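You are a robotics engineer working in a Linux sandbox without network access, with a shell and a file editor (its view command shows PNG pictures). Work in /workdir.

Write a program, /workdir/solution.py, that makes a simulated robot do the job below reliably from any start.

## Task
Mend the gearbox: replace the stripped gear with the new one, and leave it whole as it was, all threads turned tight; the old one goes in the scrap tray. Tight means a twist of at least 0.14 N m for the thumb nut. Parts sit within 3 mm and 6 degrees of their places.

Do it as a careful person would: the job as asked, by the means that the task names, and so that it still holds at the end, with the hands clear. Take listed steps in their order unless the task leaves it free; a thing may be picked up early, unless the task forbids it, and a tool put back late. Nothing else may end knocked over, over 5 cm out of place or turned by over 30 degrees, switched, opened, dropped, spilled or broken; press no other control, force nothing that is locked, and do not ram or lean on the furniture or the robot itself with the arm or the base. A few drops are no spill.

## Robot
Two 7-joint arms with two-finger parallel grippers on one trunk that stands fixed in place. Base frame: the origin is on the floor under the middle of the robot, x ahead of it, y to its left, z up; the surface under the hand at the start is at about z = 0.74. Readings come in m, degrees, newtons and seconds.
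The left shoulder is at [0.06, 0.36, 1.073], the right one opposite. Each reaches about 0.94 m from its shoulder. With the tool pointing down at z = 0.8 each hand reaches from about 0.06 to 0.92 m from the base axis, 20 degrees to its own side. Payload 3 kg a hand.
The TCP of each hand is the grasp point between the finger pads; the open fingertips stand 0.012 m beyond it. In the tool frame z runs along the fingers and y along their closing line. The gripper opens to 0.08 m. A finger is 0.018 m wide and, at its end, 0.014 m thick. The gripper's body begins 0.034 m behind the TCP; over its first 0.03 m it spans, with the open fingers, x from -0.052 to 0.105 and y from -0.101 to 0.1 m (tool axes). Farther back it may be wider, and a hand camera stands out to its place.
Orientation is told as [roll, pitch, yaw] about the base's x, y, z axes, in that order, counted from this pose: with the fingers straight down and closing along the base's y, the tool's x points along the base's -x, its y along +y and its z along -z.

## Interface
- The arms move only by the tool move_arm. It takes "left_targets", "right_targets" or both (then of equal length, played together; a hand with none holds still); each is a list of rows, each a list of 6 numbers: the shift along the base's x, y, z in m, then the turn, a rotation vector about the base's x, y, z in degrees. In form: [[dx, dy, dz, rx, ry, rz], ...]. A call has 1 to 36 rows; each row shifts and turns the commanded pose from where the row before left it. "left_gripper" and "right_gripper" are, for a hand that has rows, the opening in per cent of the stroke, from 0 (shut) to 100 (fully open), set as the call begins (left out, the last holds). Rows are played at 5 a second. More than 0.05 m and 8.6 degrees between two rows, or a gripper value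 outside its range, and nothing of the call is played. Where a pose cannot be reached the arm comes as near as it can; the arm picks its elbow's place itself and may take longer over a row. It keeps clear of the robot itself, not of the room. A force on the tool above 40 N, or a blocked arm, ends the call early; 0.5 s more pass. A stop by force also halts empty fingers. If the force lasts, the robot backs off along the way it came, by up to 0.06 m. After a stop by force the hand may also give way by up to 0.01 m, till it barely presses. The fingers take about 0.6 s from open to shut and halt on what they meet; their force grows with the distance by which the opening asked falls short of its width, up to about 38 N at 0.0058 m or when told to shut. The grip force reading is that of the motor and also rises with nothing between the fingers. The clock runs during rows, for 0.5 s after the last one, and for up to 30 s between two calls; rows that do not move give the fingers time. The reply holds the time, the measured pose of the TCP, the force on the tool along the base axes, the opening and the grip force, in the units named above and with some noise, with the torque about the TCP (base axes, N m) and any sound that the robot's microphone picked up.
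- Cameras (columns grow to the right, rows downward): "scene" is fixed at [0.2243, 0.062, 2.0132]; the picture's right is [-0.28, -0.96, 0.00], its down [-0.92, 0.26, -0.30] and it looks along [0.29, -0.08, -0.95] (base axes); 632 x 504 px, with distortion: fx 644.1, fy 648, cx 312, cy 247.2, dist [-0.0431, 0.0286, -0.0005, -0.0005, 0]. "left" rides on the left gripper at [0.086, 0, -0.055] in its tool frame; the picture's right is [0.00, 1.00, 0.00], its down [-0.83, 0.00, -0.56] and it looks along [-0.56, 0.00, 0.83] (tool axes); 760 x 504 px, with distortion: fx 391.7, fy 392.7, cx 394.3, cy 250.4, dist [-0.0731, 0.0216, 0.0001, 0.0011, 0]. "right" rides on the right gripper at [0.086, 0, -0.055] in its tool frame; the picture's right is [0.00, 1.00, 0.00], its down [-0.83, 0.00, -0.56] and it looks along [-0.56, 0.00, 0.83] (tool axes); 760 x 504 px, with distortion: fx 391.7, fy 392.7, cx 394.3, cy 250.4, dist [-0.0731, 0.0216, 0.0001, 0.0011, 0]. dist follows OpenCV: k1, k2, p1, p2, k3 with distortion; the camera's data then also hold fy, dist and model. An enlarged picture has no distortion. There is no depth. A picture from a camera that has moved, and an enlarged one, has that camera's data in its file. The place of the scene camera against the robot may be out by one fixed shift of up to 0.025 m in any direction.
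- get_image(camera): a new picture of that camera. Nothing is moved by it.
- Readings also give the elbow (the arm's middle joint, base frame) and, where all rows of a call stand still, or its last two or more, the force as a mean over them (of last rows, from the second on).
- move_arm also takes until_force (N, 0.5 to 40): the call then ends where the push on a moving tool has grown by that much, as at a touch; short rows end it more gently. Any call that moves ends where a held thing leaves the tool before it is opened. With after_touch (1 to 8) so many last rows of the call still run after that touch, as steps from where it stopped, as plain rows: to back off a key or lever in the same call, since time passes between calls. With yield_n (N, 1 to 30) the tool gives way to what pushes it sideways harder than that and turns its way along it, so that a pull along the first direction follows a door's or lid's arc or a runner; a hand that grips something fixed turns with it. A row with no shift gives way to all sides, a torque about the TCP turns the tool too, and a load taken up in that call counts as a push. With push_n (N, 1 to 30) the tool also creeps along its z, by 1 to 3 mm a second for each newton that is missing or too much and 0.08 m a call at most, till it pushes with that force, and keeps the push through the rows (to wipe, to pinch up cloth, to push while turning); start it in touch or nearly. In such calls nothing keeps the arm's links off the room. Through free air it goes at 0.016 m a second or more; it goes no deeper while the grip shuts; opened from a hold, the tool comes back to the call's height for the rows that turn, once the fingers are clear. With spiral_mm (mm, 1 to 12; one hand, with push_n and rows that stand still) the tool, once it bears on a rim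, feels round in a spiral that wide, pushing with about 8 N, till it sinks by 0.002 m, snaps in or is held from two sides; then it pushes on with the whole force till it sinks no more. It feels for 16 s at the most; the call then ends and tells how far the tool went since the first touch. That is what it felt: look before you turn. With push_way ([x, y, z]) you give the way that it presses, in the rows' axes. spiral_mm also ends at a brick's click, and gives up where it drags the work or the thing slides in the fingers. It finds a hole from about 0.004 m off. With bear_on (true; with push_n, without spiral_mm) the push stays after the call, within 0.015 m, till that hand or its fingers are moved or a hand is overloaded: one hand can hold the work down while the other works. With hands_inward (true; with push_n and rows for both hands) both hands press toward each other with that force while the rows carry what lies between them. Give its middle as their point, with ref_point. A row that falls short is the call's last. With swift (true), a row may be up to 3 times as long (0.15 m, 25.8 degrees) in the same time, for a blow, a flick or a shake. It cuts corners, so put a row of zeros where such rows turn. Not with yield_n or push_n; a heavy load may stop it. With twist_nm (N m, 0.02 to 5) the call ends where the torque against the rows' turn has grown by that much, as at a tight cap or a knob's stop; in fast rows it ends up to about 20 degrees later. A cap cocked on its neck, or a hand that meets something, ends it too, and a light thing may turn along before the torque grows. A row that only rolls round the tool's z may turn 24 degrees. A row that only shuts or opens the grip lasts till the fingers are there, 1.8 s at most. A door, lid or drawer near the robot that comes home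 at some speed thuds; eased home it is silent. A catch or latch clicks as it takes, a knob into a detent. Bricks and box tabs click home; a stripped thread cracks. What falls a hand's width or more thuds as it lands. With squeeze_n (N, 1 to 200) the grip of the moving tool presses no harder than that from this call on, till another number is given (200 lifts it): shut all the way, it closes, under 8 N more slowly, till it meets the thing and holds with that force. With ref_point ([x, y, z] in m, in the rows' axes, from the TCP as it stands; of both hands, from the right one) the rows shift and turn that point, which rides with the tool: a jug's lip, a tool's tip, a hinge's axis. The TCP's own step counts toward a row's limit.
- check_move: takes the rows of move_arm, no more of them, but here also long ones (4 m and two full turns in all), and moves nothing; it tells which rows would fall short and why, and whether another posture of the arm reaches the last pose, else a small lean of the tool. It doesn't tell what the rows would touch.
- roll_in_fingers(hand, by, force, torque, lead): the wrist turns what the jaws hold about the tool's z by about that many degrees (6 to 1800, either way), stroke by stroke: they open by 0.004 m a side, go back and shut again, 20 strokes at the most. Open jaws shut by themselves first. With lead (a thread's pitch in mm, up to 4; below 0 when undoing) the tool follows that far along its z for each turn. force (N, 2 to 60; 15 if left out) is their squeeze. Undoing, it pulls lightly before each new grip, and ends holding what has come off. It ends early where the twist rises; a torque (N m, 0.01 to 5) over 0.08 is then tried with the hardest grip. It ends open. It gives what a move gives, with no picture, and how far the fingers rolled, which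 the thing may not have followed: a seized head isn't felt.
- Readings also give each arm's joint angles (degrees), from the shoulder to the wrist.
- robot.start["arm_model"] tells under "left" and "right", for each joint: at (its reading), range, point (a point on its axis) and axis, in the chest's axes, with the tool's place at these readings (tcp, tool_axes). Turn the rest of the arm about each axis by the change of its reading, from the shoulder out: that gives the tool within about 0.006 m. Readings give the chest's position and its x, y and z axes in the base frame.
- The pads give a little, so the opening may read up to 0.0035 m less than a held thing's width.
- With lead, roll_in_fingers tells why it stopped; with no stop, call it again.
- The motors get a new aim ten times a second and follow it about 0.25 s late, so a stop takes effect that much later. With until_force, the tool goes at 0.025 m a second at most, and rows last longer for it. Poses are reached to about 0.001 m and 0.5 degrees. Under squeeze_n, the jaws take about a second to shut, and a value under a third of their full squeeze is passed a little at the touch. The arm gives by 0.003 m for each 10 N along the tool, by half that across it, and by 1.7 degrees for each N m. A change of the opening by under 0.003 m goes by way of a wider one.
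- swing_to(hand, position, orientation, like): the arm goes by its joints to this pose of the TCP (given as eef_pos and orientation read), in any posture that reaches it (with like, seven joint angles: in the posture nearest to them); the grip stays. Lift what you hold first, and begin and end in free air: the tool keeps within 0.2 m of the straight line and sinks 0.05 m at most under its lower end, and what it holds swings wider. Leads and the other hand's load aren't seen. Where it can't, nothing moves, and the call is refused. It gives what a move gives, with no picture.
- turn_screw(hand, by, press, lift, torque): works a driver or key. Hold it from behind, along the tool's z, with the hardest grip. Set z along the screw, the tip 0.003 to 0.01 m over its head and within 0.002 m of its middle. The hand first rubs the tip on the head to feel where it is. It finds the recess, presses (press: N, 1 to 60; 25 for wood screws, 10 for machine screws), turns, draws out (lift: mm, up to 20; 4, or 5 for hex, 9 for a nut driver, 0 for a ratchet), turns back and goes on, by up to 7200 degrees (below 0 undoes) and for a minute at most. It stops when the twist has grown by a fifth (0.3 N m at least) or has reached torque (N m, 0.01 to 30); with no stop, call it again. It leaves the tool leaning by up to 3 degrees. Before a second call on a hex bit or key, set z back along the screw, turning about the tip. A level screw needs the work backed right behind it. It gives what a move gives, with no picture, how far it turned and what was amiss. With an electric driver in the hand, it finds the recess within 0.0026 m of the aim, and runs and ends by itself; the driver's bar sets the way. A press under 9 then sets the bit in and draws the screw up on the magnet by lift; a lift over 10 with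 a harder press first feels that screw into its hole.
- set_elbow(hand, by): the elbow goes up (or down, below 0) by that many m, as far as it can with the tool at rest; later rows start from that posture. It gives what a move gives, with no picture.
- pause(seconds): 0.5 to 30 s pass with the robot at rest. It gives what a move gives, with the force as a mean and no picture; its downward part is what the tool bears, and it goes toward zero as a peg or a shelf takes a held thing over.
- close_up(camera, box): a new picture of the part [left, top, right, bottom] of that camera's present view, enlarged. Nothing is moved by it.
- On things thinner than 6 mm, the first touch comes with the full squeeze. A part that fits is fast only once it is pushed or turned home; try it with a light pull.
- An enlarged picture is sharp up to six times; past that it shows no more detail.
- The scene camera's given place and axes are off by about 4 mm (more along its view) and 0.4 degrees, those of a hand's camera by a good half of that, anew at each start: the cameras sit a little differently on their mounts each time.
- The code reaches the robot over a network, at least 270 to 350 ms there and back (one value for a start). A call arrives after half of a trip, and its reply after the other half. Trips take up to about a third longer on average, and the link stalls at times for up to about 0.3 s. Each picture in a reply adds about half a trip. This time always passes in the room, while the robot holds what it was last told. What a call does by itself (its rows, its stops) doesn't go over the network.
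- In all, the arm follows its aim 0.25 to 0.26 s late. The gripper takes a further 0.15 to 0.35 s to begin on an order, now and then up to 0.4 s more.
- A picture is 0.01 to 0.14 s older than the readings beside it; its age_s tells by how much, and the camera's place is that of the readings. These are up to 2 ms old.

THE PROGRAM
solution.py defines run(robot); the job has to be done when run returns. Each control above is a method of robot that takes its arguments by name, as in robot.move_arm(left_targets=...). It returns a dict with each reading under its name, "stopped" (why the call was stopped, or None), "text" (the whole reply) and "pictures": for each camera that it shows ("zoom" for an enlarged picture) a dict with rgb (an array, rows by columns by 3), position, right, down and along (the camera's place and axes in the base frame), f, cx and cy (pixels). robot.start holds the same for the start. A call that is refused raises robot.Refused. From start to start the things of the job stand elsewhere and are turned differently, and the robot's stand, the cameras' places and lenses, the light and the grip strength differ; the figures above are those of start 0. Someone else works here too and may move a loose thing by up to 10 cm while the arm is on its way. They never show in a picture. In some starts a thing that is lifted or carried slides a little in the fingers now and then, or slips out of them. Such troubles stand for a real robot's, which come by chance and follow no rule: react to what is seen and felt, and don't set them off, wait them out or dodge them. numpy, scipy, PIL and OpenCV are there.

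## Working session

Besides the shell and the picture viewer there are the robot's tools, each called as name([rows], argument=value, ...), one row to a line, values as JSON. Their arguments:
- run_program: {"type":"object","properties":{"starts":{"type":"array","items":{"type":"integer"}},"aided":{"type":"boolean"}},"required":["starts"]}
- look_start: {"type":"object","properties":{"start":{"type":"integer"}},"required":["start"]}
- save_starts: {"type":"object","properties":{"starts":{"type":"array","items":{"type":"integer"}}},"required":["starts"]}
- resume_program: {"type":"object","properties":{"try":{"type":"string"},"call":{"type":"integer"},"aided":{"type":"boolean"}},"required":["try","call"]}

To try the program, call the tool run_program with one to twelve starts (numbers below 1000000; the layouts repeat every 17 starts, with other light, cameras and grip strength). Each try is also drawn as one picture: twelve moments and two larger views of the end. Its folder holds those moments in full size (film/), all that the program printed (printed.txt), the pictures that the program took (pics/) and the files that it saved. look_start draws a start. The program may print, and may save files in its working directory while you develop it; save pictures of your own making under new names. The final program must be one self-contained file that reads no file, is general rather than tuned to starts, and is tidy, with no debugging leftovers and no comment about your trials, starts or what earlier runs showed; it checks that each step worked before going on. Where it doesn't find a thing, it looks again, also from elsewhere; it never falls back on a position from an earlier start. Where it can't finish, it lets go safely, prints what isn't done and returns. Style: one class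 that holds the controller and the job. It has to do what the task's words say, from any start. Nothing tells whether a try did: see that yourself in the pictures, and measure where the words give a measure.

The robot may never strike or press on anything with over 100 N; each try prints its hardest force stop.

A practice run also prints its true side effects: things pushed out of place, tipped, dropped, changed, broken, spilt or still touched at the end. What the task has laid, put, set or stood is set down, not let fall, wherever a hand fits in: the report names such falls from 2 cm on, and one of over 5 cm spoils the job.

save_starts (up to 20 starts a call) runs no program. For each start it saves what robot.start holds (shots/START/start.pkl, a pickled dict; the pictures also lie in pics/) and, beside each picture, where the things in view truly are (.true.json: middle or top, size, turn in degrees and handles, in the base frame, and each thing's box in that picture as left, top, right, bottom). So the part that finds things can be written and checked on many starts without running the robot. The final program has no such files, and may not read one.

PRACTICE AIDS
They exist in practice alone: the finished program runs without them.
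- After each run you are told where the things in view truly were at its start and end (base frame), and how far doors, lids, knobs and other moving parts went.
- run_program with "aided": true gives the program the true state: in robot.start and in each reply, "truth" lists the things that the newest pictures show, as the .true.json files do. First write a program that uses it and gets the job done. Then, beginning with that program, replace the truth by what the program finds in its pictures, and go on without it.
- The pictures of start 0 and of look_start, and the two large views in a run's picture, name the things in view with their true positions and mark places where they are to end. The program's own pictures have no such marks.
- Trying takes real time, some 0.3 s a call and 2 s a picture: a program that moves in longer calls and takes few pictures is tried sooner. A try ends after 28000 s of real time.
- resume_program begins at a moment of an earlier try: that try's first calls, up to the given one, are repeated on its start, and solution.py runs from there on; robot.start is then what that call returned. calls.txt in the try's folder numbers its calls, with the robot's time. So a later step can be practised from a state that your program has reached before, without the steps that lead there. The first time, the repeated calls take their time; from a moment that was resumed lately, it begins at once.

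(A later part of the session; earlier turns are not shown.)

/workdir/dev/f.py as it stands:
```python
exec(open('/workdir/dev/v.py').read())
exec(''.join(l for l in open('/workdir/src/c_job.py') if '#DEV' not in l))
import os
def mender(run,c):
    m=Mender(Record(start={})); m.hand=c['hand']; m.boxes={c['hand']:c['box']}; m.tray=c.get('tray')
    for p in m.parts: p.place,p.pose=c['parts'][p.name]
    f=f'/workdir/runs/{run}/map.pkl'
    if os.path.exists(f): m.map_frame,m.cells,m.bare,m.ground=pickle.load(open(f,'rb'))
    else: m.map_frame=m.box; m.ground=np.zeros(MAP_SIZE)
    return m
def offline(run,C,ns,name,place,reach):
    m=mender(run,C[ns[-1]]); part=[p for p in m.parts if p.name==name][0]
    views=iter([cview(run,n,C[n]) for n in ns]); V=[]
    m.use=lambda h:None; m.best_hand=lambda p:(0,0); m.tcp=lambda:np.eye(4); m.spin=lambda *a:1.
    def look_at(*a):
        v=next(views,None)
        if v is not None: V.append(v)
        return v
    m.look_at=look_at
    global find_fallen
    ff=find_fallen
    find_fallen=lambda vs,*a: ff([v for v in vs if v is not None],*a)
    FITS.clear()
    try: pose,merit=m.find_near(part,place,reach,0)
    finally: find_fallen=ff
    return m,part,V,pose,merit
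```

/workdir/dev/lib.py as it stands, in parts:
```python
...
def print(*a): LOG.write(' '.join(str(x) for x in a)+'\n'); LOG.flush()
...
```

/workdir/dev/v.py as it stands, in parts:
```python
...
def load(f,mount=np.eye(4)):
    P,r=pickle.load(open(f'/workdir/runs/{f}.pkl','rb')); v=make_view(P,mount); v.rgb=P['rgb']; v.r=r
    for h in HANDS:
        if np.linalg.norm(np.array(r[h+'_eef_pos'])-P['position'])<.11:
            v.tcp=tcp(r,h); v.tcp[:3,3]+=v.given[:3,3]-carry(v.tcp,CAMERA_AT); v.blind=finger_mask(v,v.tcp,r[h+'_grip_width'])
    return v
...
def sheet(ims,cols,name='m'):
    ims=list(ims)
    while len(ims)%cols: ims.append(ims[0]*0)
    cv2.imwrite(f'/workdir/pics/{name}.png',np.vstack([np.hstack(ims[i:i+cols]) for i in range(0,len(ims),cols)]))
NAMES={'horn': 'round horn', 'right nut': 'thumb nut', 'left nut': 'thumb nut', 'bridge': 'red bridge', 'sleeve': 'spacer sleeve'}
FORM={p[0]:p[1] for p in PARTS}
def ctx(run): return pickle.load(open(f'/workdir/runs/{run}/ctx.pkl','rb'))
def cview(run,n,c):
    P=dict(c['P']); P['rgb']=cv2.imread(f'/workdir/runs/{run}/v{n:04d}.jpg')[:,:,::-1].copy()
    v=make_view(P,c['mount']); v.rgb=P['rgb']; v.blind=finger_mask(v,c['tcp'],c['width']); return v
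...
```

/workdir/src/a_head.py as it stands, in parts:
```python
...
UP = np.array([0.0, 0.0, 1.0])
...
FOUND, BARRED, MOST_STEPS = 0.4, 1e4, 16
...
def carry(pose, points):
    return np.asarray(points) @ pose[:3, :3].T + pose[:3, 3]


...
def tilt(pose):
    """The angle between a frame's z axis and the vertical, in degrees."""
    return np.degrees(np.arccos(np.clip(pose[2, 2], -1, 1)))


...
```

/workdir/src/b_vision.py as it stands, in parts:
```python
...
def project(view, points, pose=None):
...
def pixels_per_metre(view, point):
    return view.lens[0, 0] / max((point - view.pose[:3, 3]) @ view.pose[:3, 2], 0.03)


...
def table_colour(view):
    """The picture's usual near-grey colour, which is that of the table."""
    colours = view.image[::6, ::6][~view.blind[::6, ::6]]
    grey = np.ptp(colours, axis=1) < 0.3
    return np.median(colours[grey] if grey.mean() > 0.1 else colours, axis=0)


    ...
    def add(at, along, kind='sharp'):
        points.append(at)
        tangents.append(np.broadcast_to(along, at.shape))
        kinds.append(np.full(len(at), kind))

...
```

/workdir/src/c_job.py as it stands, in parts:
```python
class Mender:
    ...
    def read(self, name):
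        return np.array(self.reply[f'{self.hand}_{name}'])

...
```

```bash
cd /workdir; for r in 019_start3 019_start15 020_start0 020_start2 020_start3 020_start5 020_start7 021_start22; do echo "# $r"; grep '^FOUND' runs/$r/log.txt | sed 's/merit.*| true//' | awk '{k=$0; sub(/FOUND [0-9]+/,"",k); if (k!=last) print; last=k}' | cut -c7-70 | head -40 | tr '\n' ';' | tr -s ' '; echo; done
```

```text
# 019_start3
115 right nut [164.33 40.27 9.74] 90;
# 019_start15
60 horn [38.16 63.85 5.81] 0;194 bridge [22.37 83.88 5.81] 0;230 output gear [ 27.58 -66.66 17.81] 0;280 output gear [ 28.99 -67.03 19.9 ] 0;319 blue gear [113.75 -85.18 15.81] 14;355 blue gear [191.16 39.89 9.81] 0;394 stripped gear [-31.89 -57.5 18.81] 30;429 stripped gear [-36.98 -57.63 8.81] 0;478 new gear [-36.73 4.96 74.81] 41;504 new gear [-35.3 4.61 76.9 ] 41;542 new gear [-36.73 4.96 74.81] 41;593 new gear [-35.3 4.61 76.9 ] 41;630 new gear [-36.73 4.96 74.81] 41;694 new gear [-35.3 4.61 76.9 ] 41;731 new gear [-36.73 4.96 74.81] 41;782 new gear [-35.3 4.61 76.9 ] 41;820 new gear [-36.73 4.96 74.81] 41;882 new gear [-35.3 4.61 76.9 ] 41;919 new gear [-36.73 4.96 74.81] 41;970 new gear [-35.3 4.61 76.9 ] 41;1007 new gear [-36.73 4.96 74.81] 41;1059 new gear [-35.3 4.61 76.9 ] 41;1097 new gear [-36.73 4.96 74.81] 41;1147 new gear [-35.3 4.61 76.9 ] 41;1184 new gear [-36.73 4.96 74.81] 41;1235 new gear [-35.3 4.61 76.9 ] 41;1272 new gear [-36.73 4.96 74.81] 41;1323 new gear [-35.3 4.61 76.9 ] 41;1360 new gear [-36.73 4.96 74.81] 41;1422 new gear [-35.3 4.61 76.9 ] 41;1459 new gear [-36.73 4.96 74.81] 41;1509 new gear [-35.3 4.61 76.9 ] 41;1547 new gear [-36.73 4.96 74.81] 41;1597 new gear [-35.3 4.61 76.9 ] 41;1635 new gear [-36.73 4.96 74.81] 41;1697 new gear [-35.3 4.61 76.9 ] 41;1734 new gear [-36.73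 4.96 74.81] 41;1784 new gear [-35.3 4.61 76.9 ] 41;1821 new gear [-36.73 4.96 74.81] 41;1874 new gear [-35.3 4.61 76.9 ] 41;
# 020_start0
120 right nut [100.88 -82.94 9.5 ] 90;156 right nut [171.82 -56.62 5.5 ] 0;222 left nut [-122.07 -34.03 8.02] 0;259 bridge [-66.24 63.68 8.02] 0;297 output gear [ 446.47 -145.43 -719.98] 0;310 output gear [ 447.14 -144.99 -722.5 ] 0;335 blue gear [ 1.08 0.07 51.5 ] 0;359 blue gear [ -2.75 -73.6 11.5 ] 144;411 blue gear [-109.98 -110.24 12.02] 0;
# 020_start2
63 horn [ 22.53 -94.03 5.99] 0;199 left nut [-120.54 -33.69 7.43] 0;268 blue gear [58.9 65.6 9.99] 0;305 sleeve [-58.35 -52.52 5.99] 90;348 sleeve [-70.17 -50.01 5.99] 90;
# 020_start3
59 horn [173.9 -98.28 5.98] 180;107 horn [ 131.58 -148.35 4.28] 0;253 output gear [ 67.89 -137.41 13.98] 125;290 output gear [133.13 -49. 13.98] 125;314 output gear [148.39 -30.21 13.98] 125;328 output gear [148.51 -30.88 12.28] 125;353 output gear [147.55 -44.75 13.98] 125;377 output gear [152.99 -50.7 12.98] 124;401 output gear [136.04 -39.13 13.98] 125;438 output gear [215.76 -10.82 16.28] 0;466 blue gear [-43.28 -80.35 11.98] 142;518 blue gear [-98.7 -84.57 11.98] 144;601 blue gear [139.94 -70.69 8.28] 0;625 sleeve [ -18.31 -150.59 9.98] 90;654 sleeve [ -20.59 -154.17 9.98] 90;672 sleeve [ -20.8 -153.19 9.98] 90;689 sleeve [ -23.29 -155.8 9.98] 90;723 sleeve [ -26. -157.43 9.98] 90;742 sleeve [ -26.22 -156.46 9.98] 90;
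# 020_start5
110 right nut [123.4 30.3 7. ] 0;186 left nut [-172.32 -40.27 7. ] 0;209 bridge [ 11.64 -95.73 7. ] 180;245 output gear [-26.13 96.69 15. ] 125;281 output gear [193.64 -57.27 19. ] 0;305 blue gear [ 3.33 66.49 11. ] 0;347 stripped gear [-30.44 -77.64 22. ] 0;388 stripped gear [ -32.84 -170.5 14. ] 0;414 new gear [ -1.83 -54.7 23. ] 44;450 new gear [-150.7 -121.5 10. ] 0;497 sleeve [-31.85 58.59 7.32] 90;511 sleeve [-31.54 57.5 7. ] 90;588 sleeve [-27.86 59.37 7. ] 90;628 sleeve [-22.02 60.7 7. ] 90;
# 020_start7
113 right nut [231.28 82.29 5.8 ] 180;164 right nut [160.09 -59.19 5.8 ] 0;268 output gear [ 44.11 124.54 17.8 ] 0;302 blue gear [-26.57 -77.35 9.8 ] 0;368 new gear [ 46.92 -102.57 8.8 ] 180;416 new gear [ 87.54 -119.71 9.75] 0;464 sleeve [-33.46 -0.25 56.75] 0;536 output gear [ 93.1 -98.14 17.8 ] 0;581 bridge [ 0.17 61.12 5.8 ] 0;
# 021_start22
58 horn [33.37 0.49 85.74] 0;
```

```bash
cd /workdir; cat > dev/cases.py <<'E'
exec(open('/workdir/dev/v.py').read())
import os
cases=[]
for run in sys.argv[1:]:
    C=ctx(run); seen=set()
    for n in sorted(C):
        F=C[n].get('found')
        if not F: continue
        name=C[n]['part']
        T=[t for k in F['ns'] for t in C[k]['truth'] if t['name']==NAMES.get(name,name) and 'centre' in t]
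        if 'nut' in name:
            o=C[n]['parts']['left nut' if name=='right nut' else 'right nut'][1]
            T=[t for t in T if np.linalg.norm(o[:3,3]-t['centre'])>.015]
        t=T[0] if T else None
        d=np.inf if t is None else np.abs((np.array(t['centre'])-F['place'])[:2]).max()
        inside=t is not None and d<F['reach']+(.08 if name=='bridge' else 0) and t['centre'][2]>.7
        key=(name,None if not inside else (tuple(np.round(np.array(t['centre'])/.012)),round(t['tilt']/10)),F['reach'], tuple(np.round(F['place'][:2]/.1)) if not inside else 0)
        if key in seen: continue
        seen.add(key); cases.append(dict(run=run,n=n,ns=F['ns'],name=name,place=F['place'],reach=F['reach'],t=t,inside=inside))
pickle.dump(cases,open('/workdir/dev/cases.pkl','wb')); print(len(cases),sum(c['inside'] for c in cases))
E
cat > dev/bench.py <<'E'
import os; os.environ['OMP_NUM_THREADS']=os.environ['OPENBLAS_NUM_THREADS']='1'
exec(open('/workdir/dev/f.py').read())
cv2.setNumThreads(1)
from multiprocessing import Pool
cases=pickle.load(open('/workdir/dev/cases.pkl','rb')); CT={}
def one(i):
    c=cases[i]; C=CT.get(c['run']) or CT.setdefault(c['run'],ctx(c['run'])); t0=time.process_time()
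    m,part,V,pose,merit=offline(c['run'],C,c['ns'],c['name'],c['place'],c['reach'])
    t=c['t']; err=dt=None
    if pose is not None and t:
        err=np.linalg.norm(carry(pose,UP*part.form.height/2)-t['centre'])*1e3
        f=(lambda a:min(a,180-a)) if part.form.reversible else (lambda a:a); dt=abs(f(tilt(pose))-f(t['tilt']))
    good=err is not None and err<4.5 and dt<12
    tag=('ok ' if good and merit>FOUND else 'LOW' if good else 'BAD') if c['inside'] else ('FP ' if merit>FOUND and not good else 'abs')
    at=None if not t else (carry(np.linalg.inv(m.box),t['centre'])*1e3).round().astype(int).tolist()
    return tag,f"{tag} {i} {c['run'][:3]}_{c['run'][9:]}:{c['n']} {c['name']} r{c['reach']} {at} t{t and t['tilt']} m{merit:.2f} e{-1 if err is None else err:.1f} dt{-1 if dt is None else dt:.0f} {time.process_time()-t0:.0f}s",merit,time.process_time()-t0
if __name__=='__main__':
    ids=[int(a) for a in sys.argv[1:] if a.isdigit()] or range(len(cases))
    with Pool(2) as p: R=p.map(one,ids,1)
    open('/workdir/dev/bench.txt','w').write('\n'.join(r[1] for r in R)+'\n')
    for r in R:
        if r[0] not in ('ok ','abs') or len(R)<25: print(r[1])
    print({k:sum(r[0]==k for r in R) for k in ('ok ','LOW','BAD','FP ','abs')},'cpu mean/max',np.mean([r[3] for r in R]).round(1),np.max([r[3] for r in R]).round(1))
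    print('ok merits',np.sort([r[2] for r in R if r[0]=='ok '])[:12],'absent merits',np.sort([r[2] for r in R if r[0]=='abs'])[-8:])
E
python dev/cases.py 019_start3 019_start15 020_start0 020_start2 020_start3 020_start5 020_start7 020_start11 021_start22 021_start26; time timeout 570 python dev/bench.py
```

```text
100 88
real	9m30.025s
user	0m0.855s
sys	0m0.118s
```

```bash
cd /workdir; pkill -f bench.py; time timeout 560 python dev/bench.py 0 1 2 3; python - <<'E'
import cProfile,pstats
src=open('/workdir/dev/bench.py').read().split("if __name__")[0]
exec(src)
cProfile.run('print(one(5)[1])','/tmp/p'); pstats.Stats('/tmp/p').sort_stats('cumtime').print_stats(22)
E
```

```text
ok  0 019_3:115 right nut r0.12 [164, 40, 10] t90 m0.79 e1.2 dt0 8s
ok  1 019_15:60 horn r0.12 [38, 64, 6] t0 m0.83 e0.8 dt3 7s
ok  2 019_15:194 bridge r0.12 [22, 84, 6] t0 m0.84 e1.2 dt1 9s
ok  3 019_15:207 bridge r0.03 [22, 84, 6] t0 m0.81 e1.3 dt2 8s
{'ok ': 4, 'LOW': 0, 'BAD': 0, 'FP ': 0, 'abs': 0} cpu mean/max 8.1 8.8
ok merits [0.79 0.81 0.83 0.84] absent merits []
LOW 5 019_15:242 output gear r0.27 [28, -67, 18] t0 m0.37 e0.9 dt2 39s
Tue Dec 22 01:54:14 2026    /tmp/p

         4900076 function calls (4900068 primitive calls) in 40.059 seconds

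   Ordered by: cumulative time
   List reduced from 286 to 22 due to restriction <22>

   ncalls  tottime  percall  cumtime  percall filename:lineno(function)
        1    0.000    0.000   40.059   40.059 {built-in method builtins.exec}
        1    0.005    0.005   40.059   40.059 <string>:1(<module>)
        1    0.000    0.000   40.054   40.054 <string>:6(one)
        1    0.000    0.000   39.972   39.972 <string>:11(offline)
        1    0.015    0.015   39.885   39.885 <string>:494(find_near)
        1    0.000    0.000   39.804   39.804 <string>:22(<lambda>)
        1    0.044    0.044   39.804   39.804 <string>:578(find_fallen)
       52    0.011    0.000   38.013    0.731 <string>:563(fit_freely)
      808    0.025    0.000   30.658    0.038 {built-in method builtins.sum}
     3216    2.021    0.001   30.430    0.009 <string>:357(match)
     3780    0.146    0.000   23.730    0.006 <string>:567(<genexpr>)
     4176    1.667    0.000   14.016    0.003 <string>:297(outline)
     4036    3.501    0.001   11.097    0.003 <string>:346(edge_steps)
       48    0.133    0.003    7.352    0.153 <string>:401(fit)
      240    0.003    0.000    6.883    0.029 <string>:574(<genexpr>)
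      960    0.345    0.000    6.848    0.007 <string>:376(nearest_edges)
    16700    5.148    0.000    6.606    0.000 <string>:209(project)
    15146    0.477    0.000    5.256    0.000 <string>:240(sample)
    16704    0.563    0.000    4.554    0.000 <string>:310(circle)
    11520    1.479    0.000    3.461    0.000 <string>:276(hidden)
    69246    1.168    0.000    3.075    0.000 <string>:173(ring)
   126603    2.800    0.000    2.800    0.000 {method 'reduce' of 'numpy.ufunc' objects}


real	0m18.221s
user	0m31.854s
sys	0m1.730s
```

```bash
cd /workdir; python dev/bench.py > /tmp/bench0.txt 2>&1; cat /tmp/bench0.txt
```

```text
Still running in the background as job /tmp/bash_jobs.1000/b754ddada0ac (pid 22634).
```

```bash
cat /tmp/bench0.txt; grep '^abs' /workdir/dev/bench.txt
```

```text
LOW 4 019_15:230 output gear r0.12 [28, -67, 18] t0 m0.37 e1.0 dt2 30s
LOW 5 019_15:242 output gear r0.27 [28, -67, 18] t0 m0.37 e0.9 dt2 29s
LOW 6 019_15:254 output gear r0.03 [28, -67, 18] t0 m0.38 e1.2 dt2 14s
BAD 15 019_15:478 new gear r0.12 [-37, 5, 75] t41 m0.00 e-1.0 dt-1 25s
BAD 16 019_15:490 new gear r0.27 [-37, 5, 75] t41 m0.00 e-1.0 dt-1 27s
BAD 22 019_15:654 new gear r0.03 [-37, 5, 75] t41 m0.00 e-1.0 dt-1 29s
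BAD 42 020_2:305 sleeve r0.12 [-58, -53, 6] t90 m0.30 e114.2 dt14 11s
BAD 43 020_2:348 sleeve r0.12 [-70, -50, 6] t90 m0.18 e90.7 dt34 10s
BAD 47 020_3:253 output gear r0.12 [68, -137, 14] t125 m0.00 e-1.0 dt-1 26s
BAD 49 020_3:290 output gear r0.12 [133, -49, 14] t125 m0.00 e-1.0 dt-1 21s
BAD 50 020_3:314 output gear r0.12 [148, -30, 14] t125 m0.00 e-1.0 dt-1 20s
BAD 51 020_3:328 output gear r0.03 [149, -31, 12] t125 m0.40 e8.5 dt14 28s
BAD 52 020_3:353 output gear r0.12 [148, -45, 14] t125 m0.00 e-1.0 dt-1 20s
BAD 53 020_3:401 output gear r0.12 [136, -39, 14] t125 m0.00 e-1.0 dt-1 29s
BAD 60 020_3:625 sleeve r0.12 [-18, -151, 10] t90 m0.54 e5.2 dt43 11s
BAD 61 020_3:637 sleeve r0.03 [-18, -151, 10] t90 m0.44 e3.9 dt50 11s
BAD 62 020_3:654 sleeve r0.12 [-21, -154, 10] t90 m0.50 e2.4 dt56 10s
BAD 68 020_5:245 output gear r0.12 [-26, 97, 15] t125 m0.00 e-1.0 dt-1 14s
BAD 69 020_5:257 output gear r0.03 [-26, 97, 15] t125 m0.00 e-1.0 dt-1 19s
LOW 75 020_5:414 new gear r0.12 [-2, -55, 23] t44 m0.31 e1.2 dt0 25s
LOW 76 020_5:426 new gear r0.03 [-2, -55, 23] t44 m0.39 e1.0 dt2 16s
LOW 77 020_5:450 new gear r0.12 [-151, -121, 10] t0 m0.40 e2.4 dt4 25s
BAD 78 020_5:497 sleeve r0.12 [-32, 59, 7] t90 m0.00 e-1.0 dt-1 10s
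BAD 79 020_5:511 sleeve r0.03 [-32, 58, 7] t90 m0.56 e5.1 dt26 12s
BAD 80 020_5:628 sleeve r0.12 [-22, 61, 7] t90 m0.53 e4.7 dt0 11s
BAD 91 020_7:464 sleeve r0.12 [-33, 0, 57] t0 m0.19 e144.6 dt54 9s
BAD 93 020_7:581 bridge r0.12 [0, 61, 6] t0 m0.00 e-1.0 dt-1 7s
{'ok ': 61, 'LOW': 6, 'BAD': 21, 'FP ': 0, 'abs': 12} cpu mean/max 14.7 33.0
ok merits [0.4  0.41 0.42 0.42 0.43 0.44 0.48 0.52 0.53 0.53 0.54 0.57] absent merits [0.   0.   0.   0.   0.   0.   0.   0.54]
abs 7 019_15:266 output gear r0.18 [28, -67, 18] t0 m0.00 e-1.0 dt-1 27s
abs 8 019_15:280 output gear r0.18 [29, -67, 20] t0 m0.54 e2.4 dt1 30s
abs 17 019_15:504 new gear r0.18 [-35, 5, 77] t41 m0.00 e-1.0 dt-1 24s
abs 18 019_15:516 new gear r0.18 [-35, 5, 77] t41 m0.00 e-1.0 dt-1 25s
abs 19 019_15:528 new gear r0.18 [-35, 5, 77] t41 m0.00 e-1.0 dt-1 26s
abs 20 019_15:542 new gear r0.18 [-37, 5, 75] t41 m0.00 e-1.0 dt-1 24s
abs 21 019_15:554 new gear r0.18 [-37, 5, 75] t41 m0.00 e-1.0 dt-1 26s
abs 30 020_0:297 output gear r0.12 [446, -145, -720] t0 m0.00 e-1.0 dt-1 33s
abs 31 020_0:310 output gear r0.03 [447, -145, -723] t0 m0.00 e-1.0 dt-1 32s
abs 95 020_11:58 horn r0.12 [116, 386, -723] t90 m0.00 e-1.0 dt-1 8s
abs 96 020_11:82 horn r0.27 [116, 386, -723] t90 m0.00 e-1.0 dt-1 8s
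abs 97 020_11:107 horn r0.18 [117, 384, -721] t90 m0.00 e-1.0 dt-1 11s
```

```bash
cd /workdir; cat > dev/show.py <<'E'
exec(open('/workdir/dev/v.py').read())
cases=pickle.load(open('/workdir/dev/cases.pkl','rb')); ims=[]
for i in map(int,sys.argv[1:]):
    c=cases[i]; C=ctx(c['run']); form=FORM[c['name']]
    for n in c['ns']:
        v=cview(c['run'],n,C[n]); p=np.array(c['t']['centre']); q=project(v,p); s=pixels_per_metre(v,p)*(.05 if form.radius>.012 else .025); size=190
        k=size/2/s; A=np.array([[k,0,size/2-k*q[0]],[0,k,size/2-k*q[1]]])
        im=cv2.warpAffine(np.ascontiguousarray(v.rgb[:,:,::-1]),A,(size,size),flags=cv2.INTER_CUBIC)
        im=np.clip(im*(120/np.exp(table_colour(v).mean())),0,255).astype(np.uint8); cv2.putText(im,str(i),(3,14),0,.45,(0,255,255),1); ims.append(im)
sheet(ims,8)
E
python dev/show.py 4 47 49 68 15 75 42 43 60 78 91 93
```

```text
(no output)
```

View /workdir/pics/m.png

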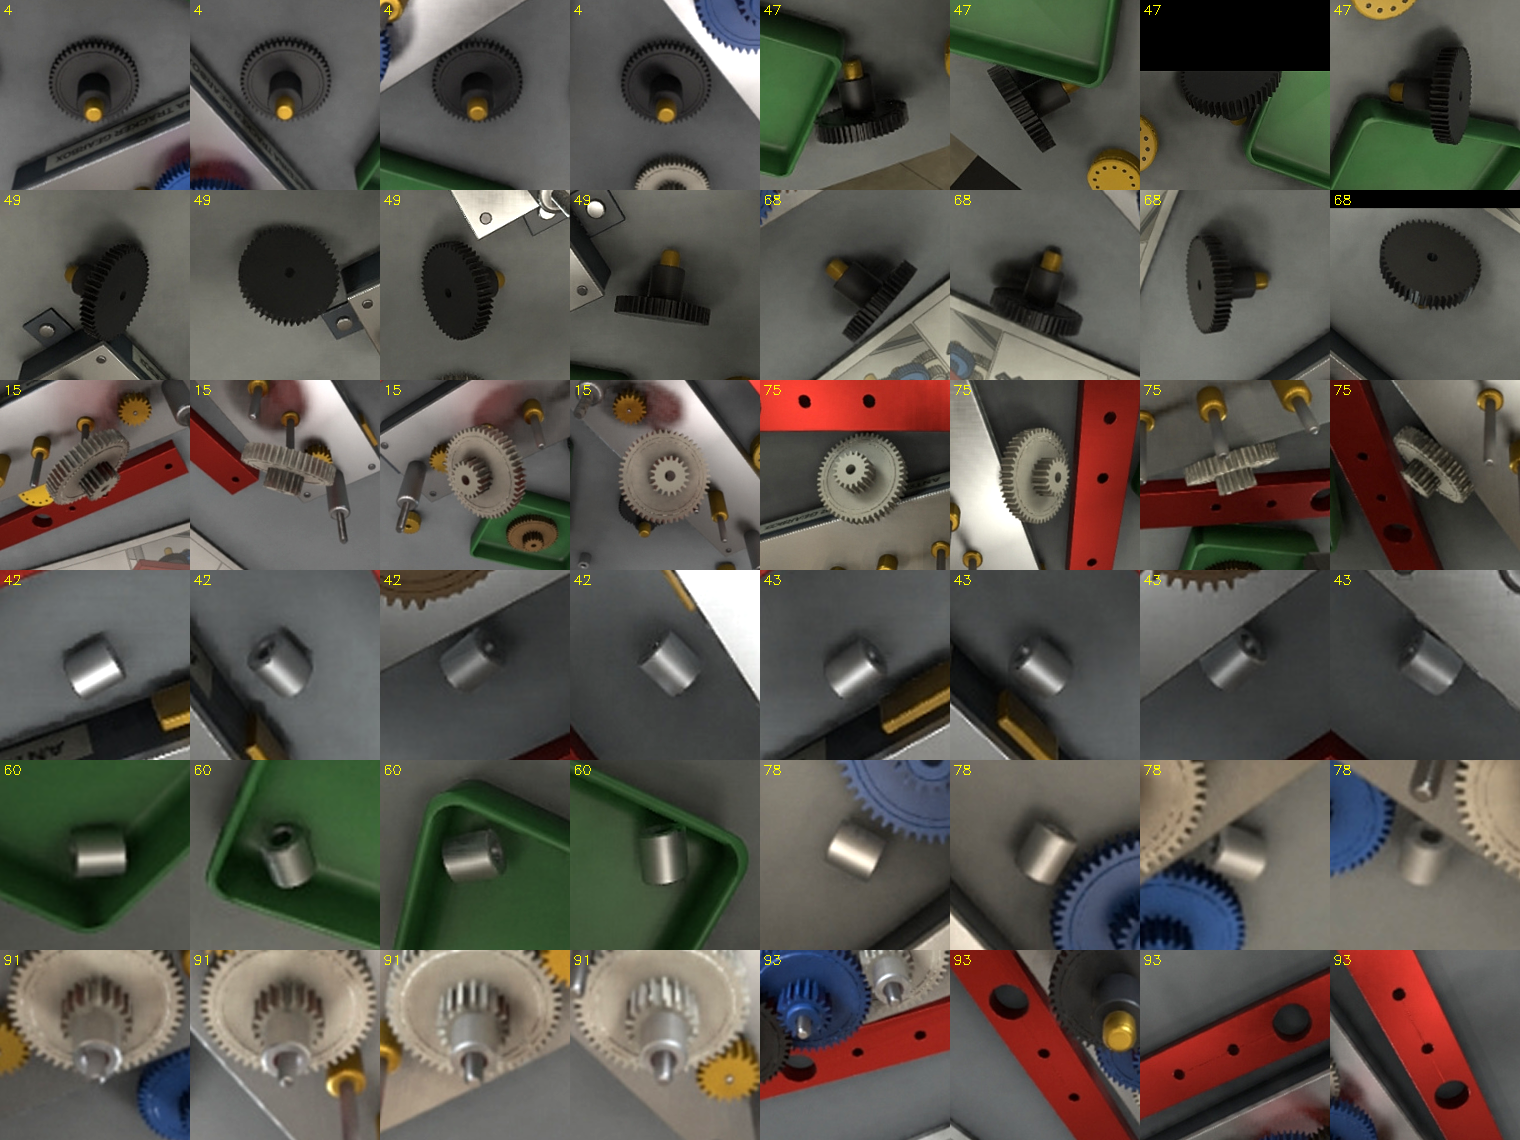

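```bash
cd /workdir; cat > dev/dbg.py <<'E'
src=open('/workdir/dev/bench.py').read().split("if __name__")[0]; exec(src)
def dbg(i):
    r=one(i); t=cases[i]['t']; form=FORM[cases[i]['name']]; out=[r[1]]; by={}
    for f in FITS: by.setdefault(tuple(f[0]),[]).append(f)
    for k,fs in by.items():
        mid,p,s,col,ok=max(fs,key=lambda f:f[3]*(f[2]-.4).sum())
        out.append(f"     cand {((mid-t['centre'])*1e3).round().astype(int)} fit {((carry(p,UP*form.height/2)-t['centre'])*1e3).round().astype(int)} t{tilt(p):.0f} share {s.mean():.2f} n{len(s)} col {col:.2f} {ok}")
    return '\n'.join(out)
with Pool(2) as p: print('\n'.join(p.map(dbg,[int(a) for a in sys.argv[1:]],1)))
E
python dev/dbg.py 47 49 51 68 42 60 78 79 93 75
```

```text
BAD 47 020_3:253 output gear r0.12 [68, -137, 14] t125 m0.00 e-1.0 dt-1 28s
     cand [-12   0  -9] fit [ -1   7 -16] t151 share 0.41 n256 col 1.00 False
     cand [ 0 -9 19] fit [ 2 -5 -1] t164 share 0.33 n308 col 0.95 False
     cand [123 -69  -9] fit [131 -56 -11] t103 share 0.36 n137 col 0.66 False
     cand [90 36 35] fit [78 43 29] t132 share 0.37 n302 col 0.47 False
BAD 49 020_3:290 output gear r0.12 [133, -49, 14] t125 m0.00 e-1.0 dt-1 23s
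     cand [-6  5 -9] fit [ -1  -1 -11] t133 share 0.34 n379 col 1.00 False
     cand [ 0  5 23] fit [2 3 9] t123 share 0.32 n381 col 1.00 False
     cand [24 17 -9] fit [ 36  17 -13] t91 share 0.29 n243 col 0.98 False
BAD 51 020_3:328 output gear r0.03 [149, -31, 12] t125 m0.40 e8.5 dt14 29s
     cand [ 6  6 -7] fit [  0   1 -14] t148 share 0.40 n345 col 1.00 False
     cand [15 18 21] fit [6 4 5] t139 share 0.40 n366 col 1.00 True
     cand [30 27 -7] fit [ 33  41 -10] t101 share 0.43 n249 col 0.97 False
     cand [-15   6  17] fit [-1 -3 14] t135 share 0.24 n367 col 0.94 False
BAD 68 020_5:245 output gear r0.12 [-26, 97, 15] t125 m0.00 e-1.0 dt-1 14s
     cand [11  1 -6] fit [ 12   3 -18] t167 share 0.32 n283 col 1.00 False
     cand [-118 -119  -10] fit [-107 -110  -19] t134 share 0.45 n80 col 0.73 False
BAD 42 020_2:305 sleeve r0.12 [-58, -53, 6] t90 m0.30 e114.2 dt14 13s
     cand [-64 -93   7] fit [-70 -90   5] t76 share 0.55 n144 col 0.54 True
     cand [-37  60  -1] fit [-35  66  -1] t45 share 0.73 n44 col 0.51 False
     cand [-76 -60   3] fit [-80 -66   4] t73 share 0.54 n112 col 0.44 True
     cand [59 21 75] fit [63 22 71] t90 share 0.43 n158 col 0.81 True
BAD 60 020_3:625 sleeve r0.12 [-18, -151, 10] t90 m0.54 e5.2 dt43 13s
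     cand [ 0 -2  3] fit [-4 -1 -3] t47 share 0.58 n111 col 0.92 True
     cand [ 99 100  -5] fit [105 105  -6] t87 share 0.50 n156 col 0.45 False
     cand [-12  52  -5] fit [ -8  57 -10] t88 share 0.51 n80 col 0.42 False
     cand [ 30 115  -1] fit [ 30 118   0] t46 share 0.59 n108 col 0.66 False
BAD 78 020_5:497 sleeve r0.12 [-32, 59, 7] t90 m0.00 e-1.0 dt-1 15s
     cand [-161   57   -2] fit [-168   51   -2] t74 share 0.30 n66 col 0.47 True
     cand [-173   69   -2] fit [-179   64   -8] t60 share 0.38 n95 col 0.50 False
     cand [-44  72  74] fit [-49  73  69] t59 share 0.32 n224 col 0.76 True
     cand [-11  75  18] fit [-17  73  14] t93 share 0.95 n58 col 1.00 False
BAD 79 020_5:511 sleeve r0.03 [-32, 58, 7] t90 m0.56 e5.1 dt26 13s
     cand [ 9 -4 -2] fit [ 3 -2 -7] t65 share 0.58 n254 col 1.00 False
     cand [ 27 -22  -2] fit [ 21 -28  -6] t68 share 0.56 n149 col 0.27 False
     cand [ 3  8 -2] fit [ 2  2 -3] t13 share 0.48 n263 col 1.00 False
     cand [ 18 -13  -2] fit [ 12 -20  -8] t95 share 0.66 n104 col 0.21 False
BAD 93 020_7:581 bridge r0.12 [0, 61, 6] t0 m0.00 e-1.0 dt-1 9s
     cand [ 4 13  8] fit [-2  1  2] t38 share 0.40 n882 col 0.95 False
LOW 75 020_5:414 new gear r0.12 [-2, -55, 23] t44 m0.31 e1.2 dt0 24s
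     cand [179 127   6] fit [176 120   5] t39 share 0.39 n316 col 0.96 True
     cand [ 2 -8 -2] fit [ 1 -1  0] t44 share 0.56 n402 col 0.54 True
     cand [179  94   6] fit [176  89   3] t43 share 0.41 n344 col 0.75 True
     cand [17 -5 26] fit [ 8  1 20] t102 share 0.35 n386 col 0.61 True
```

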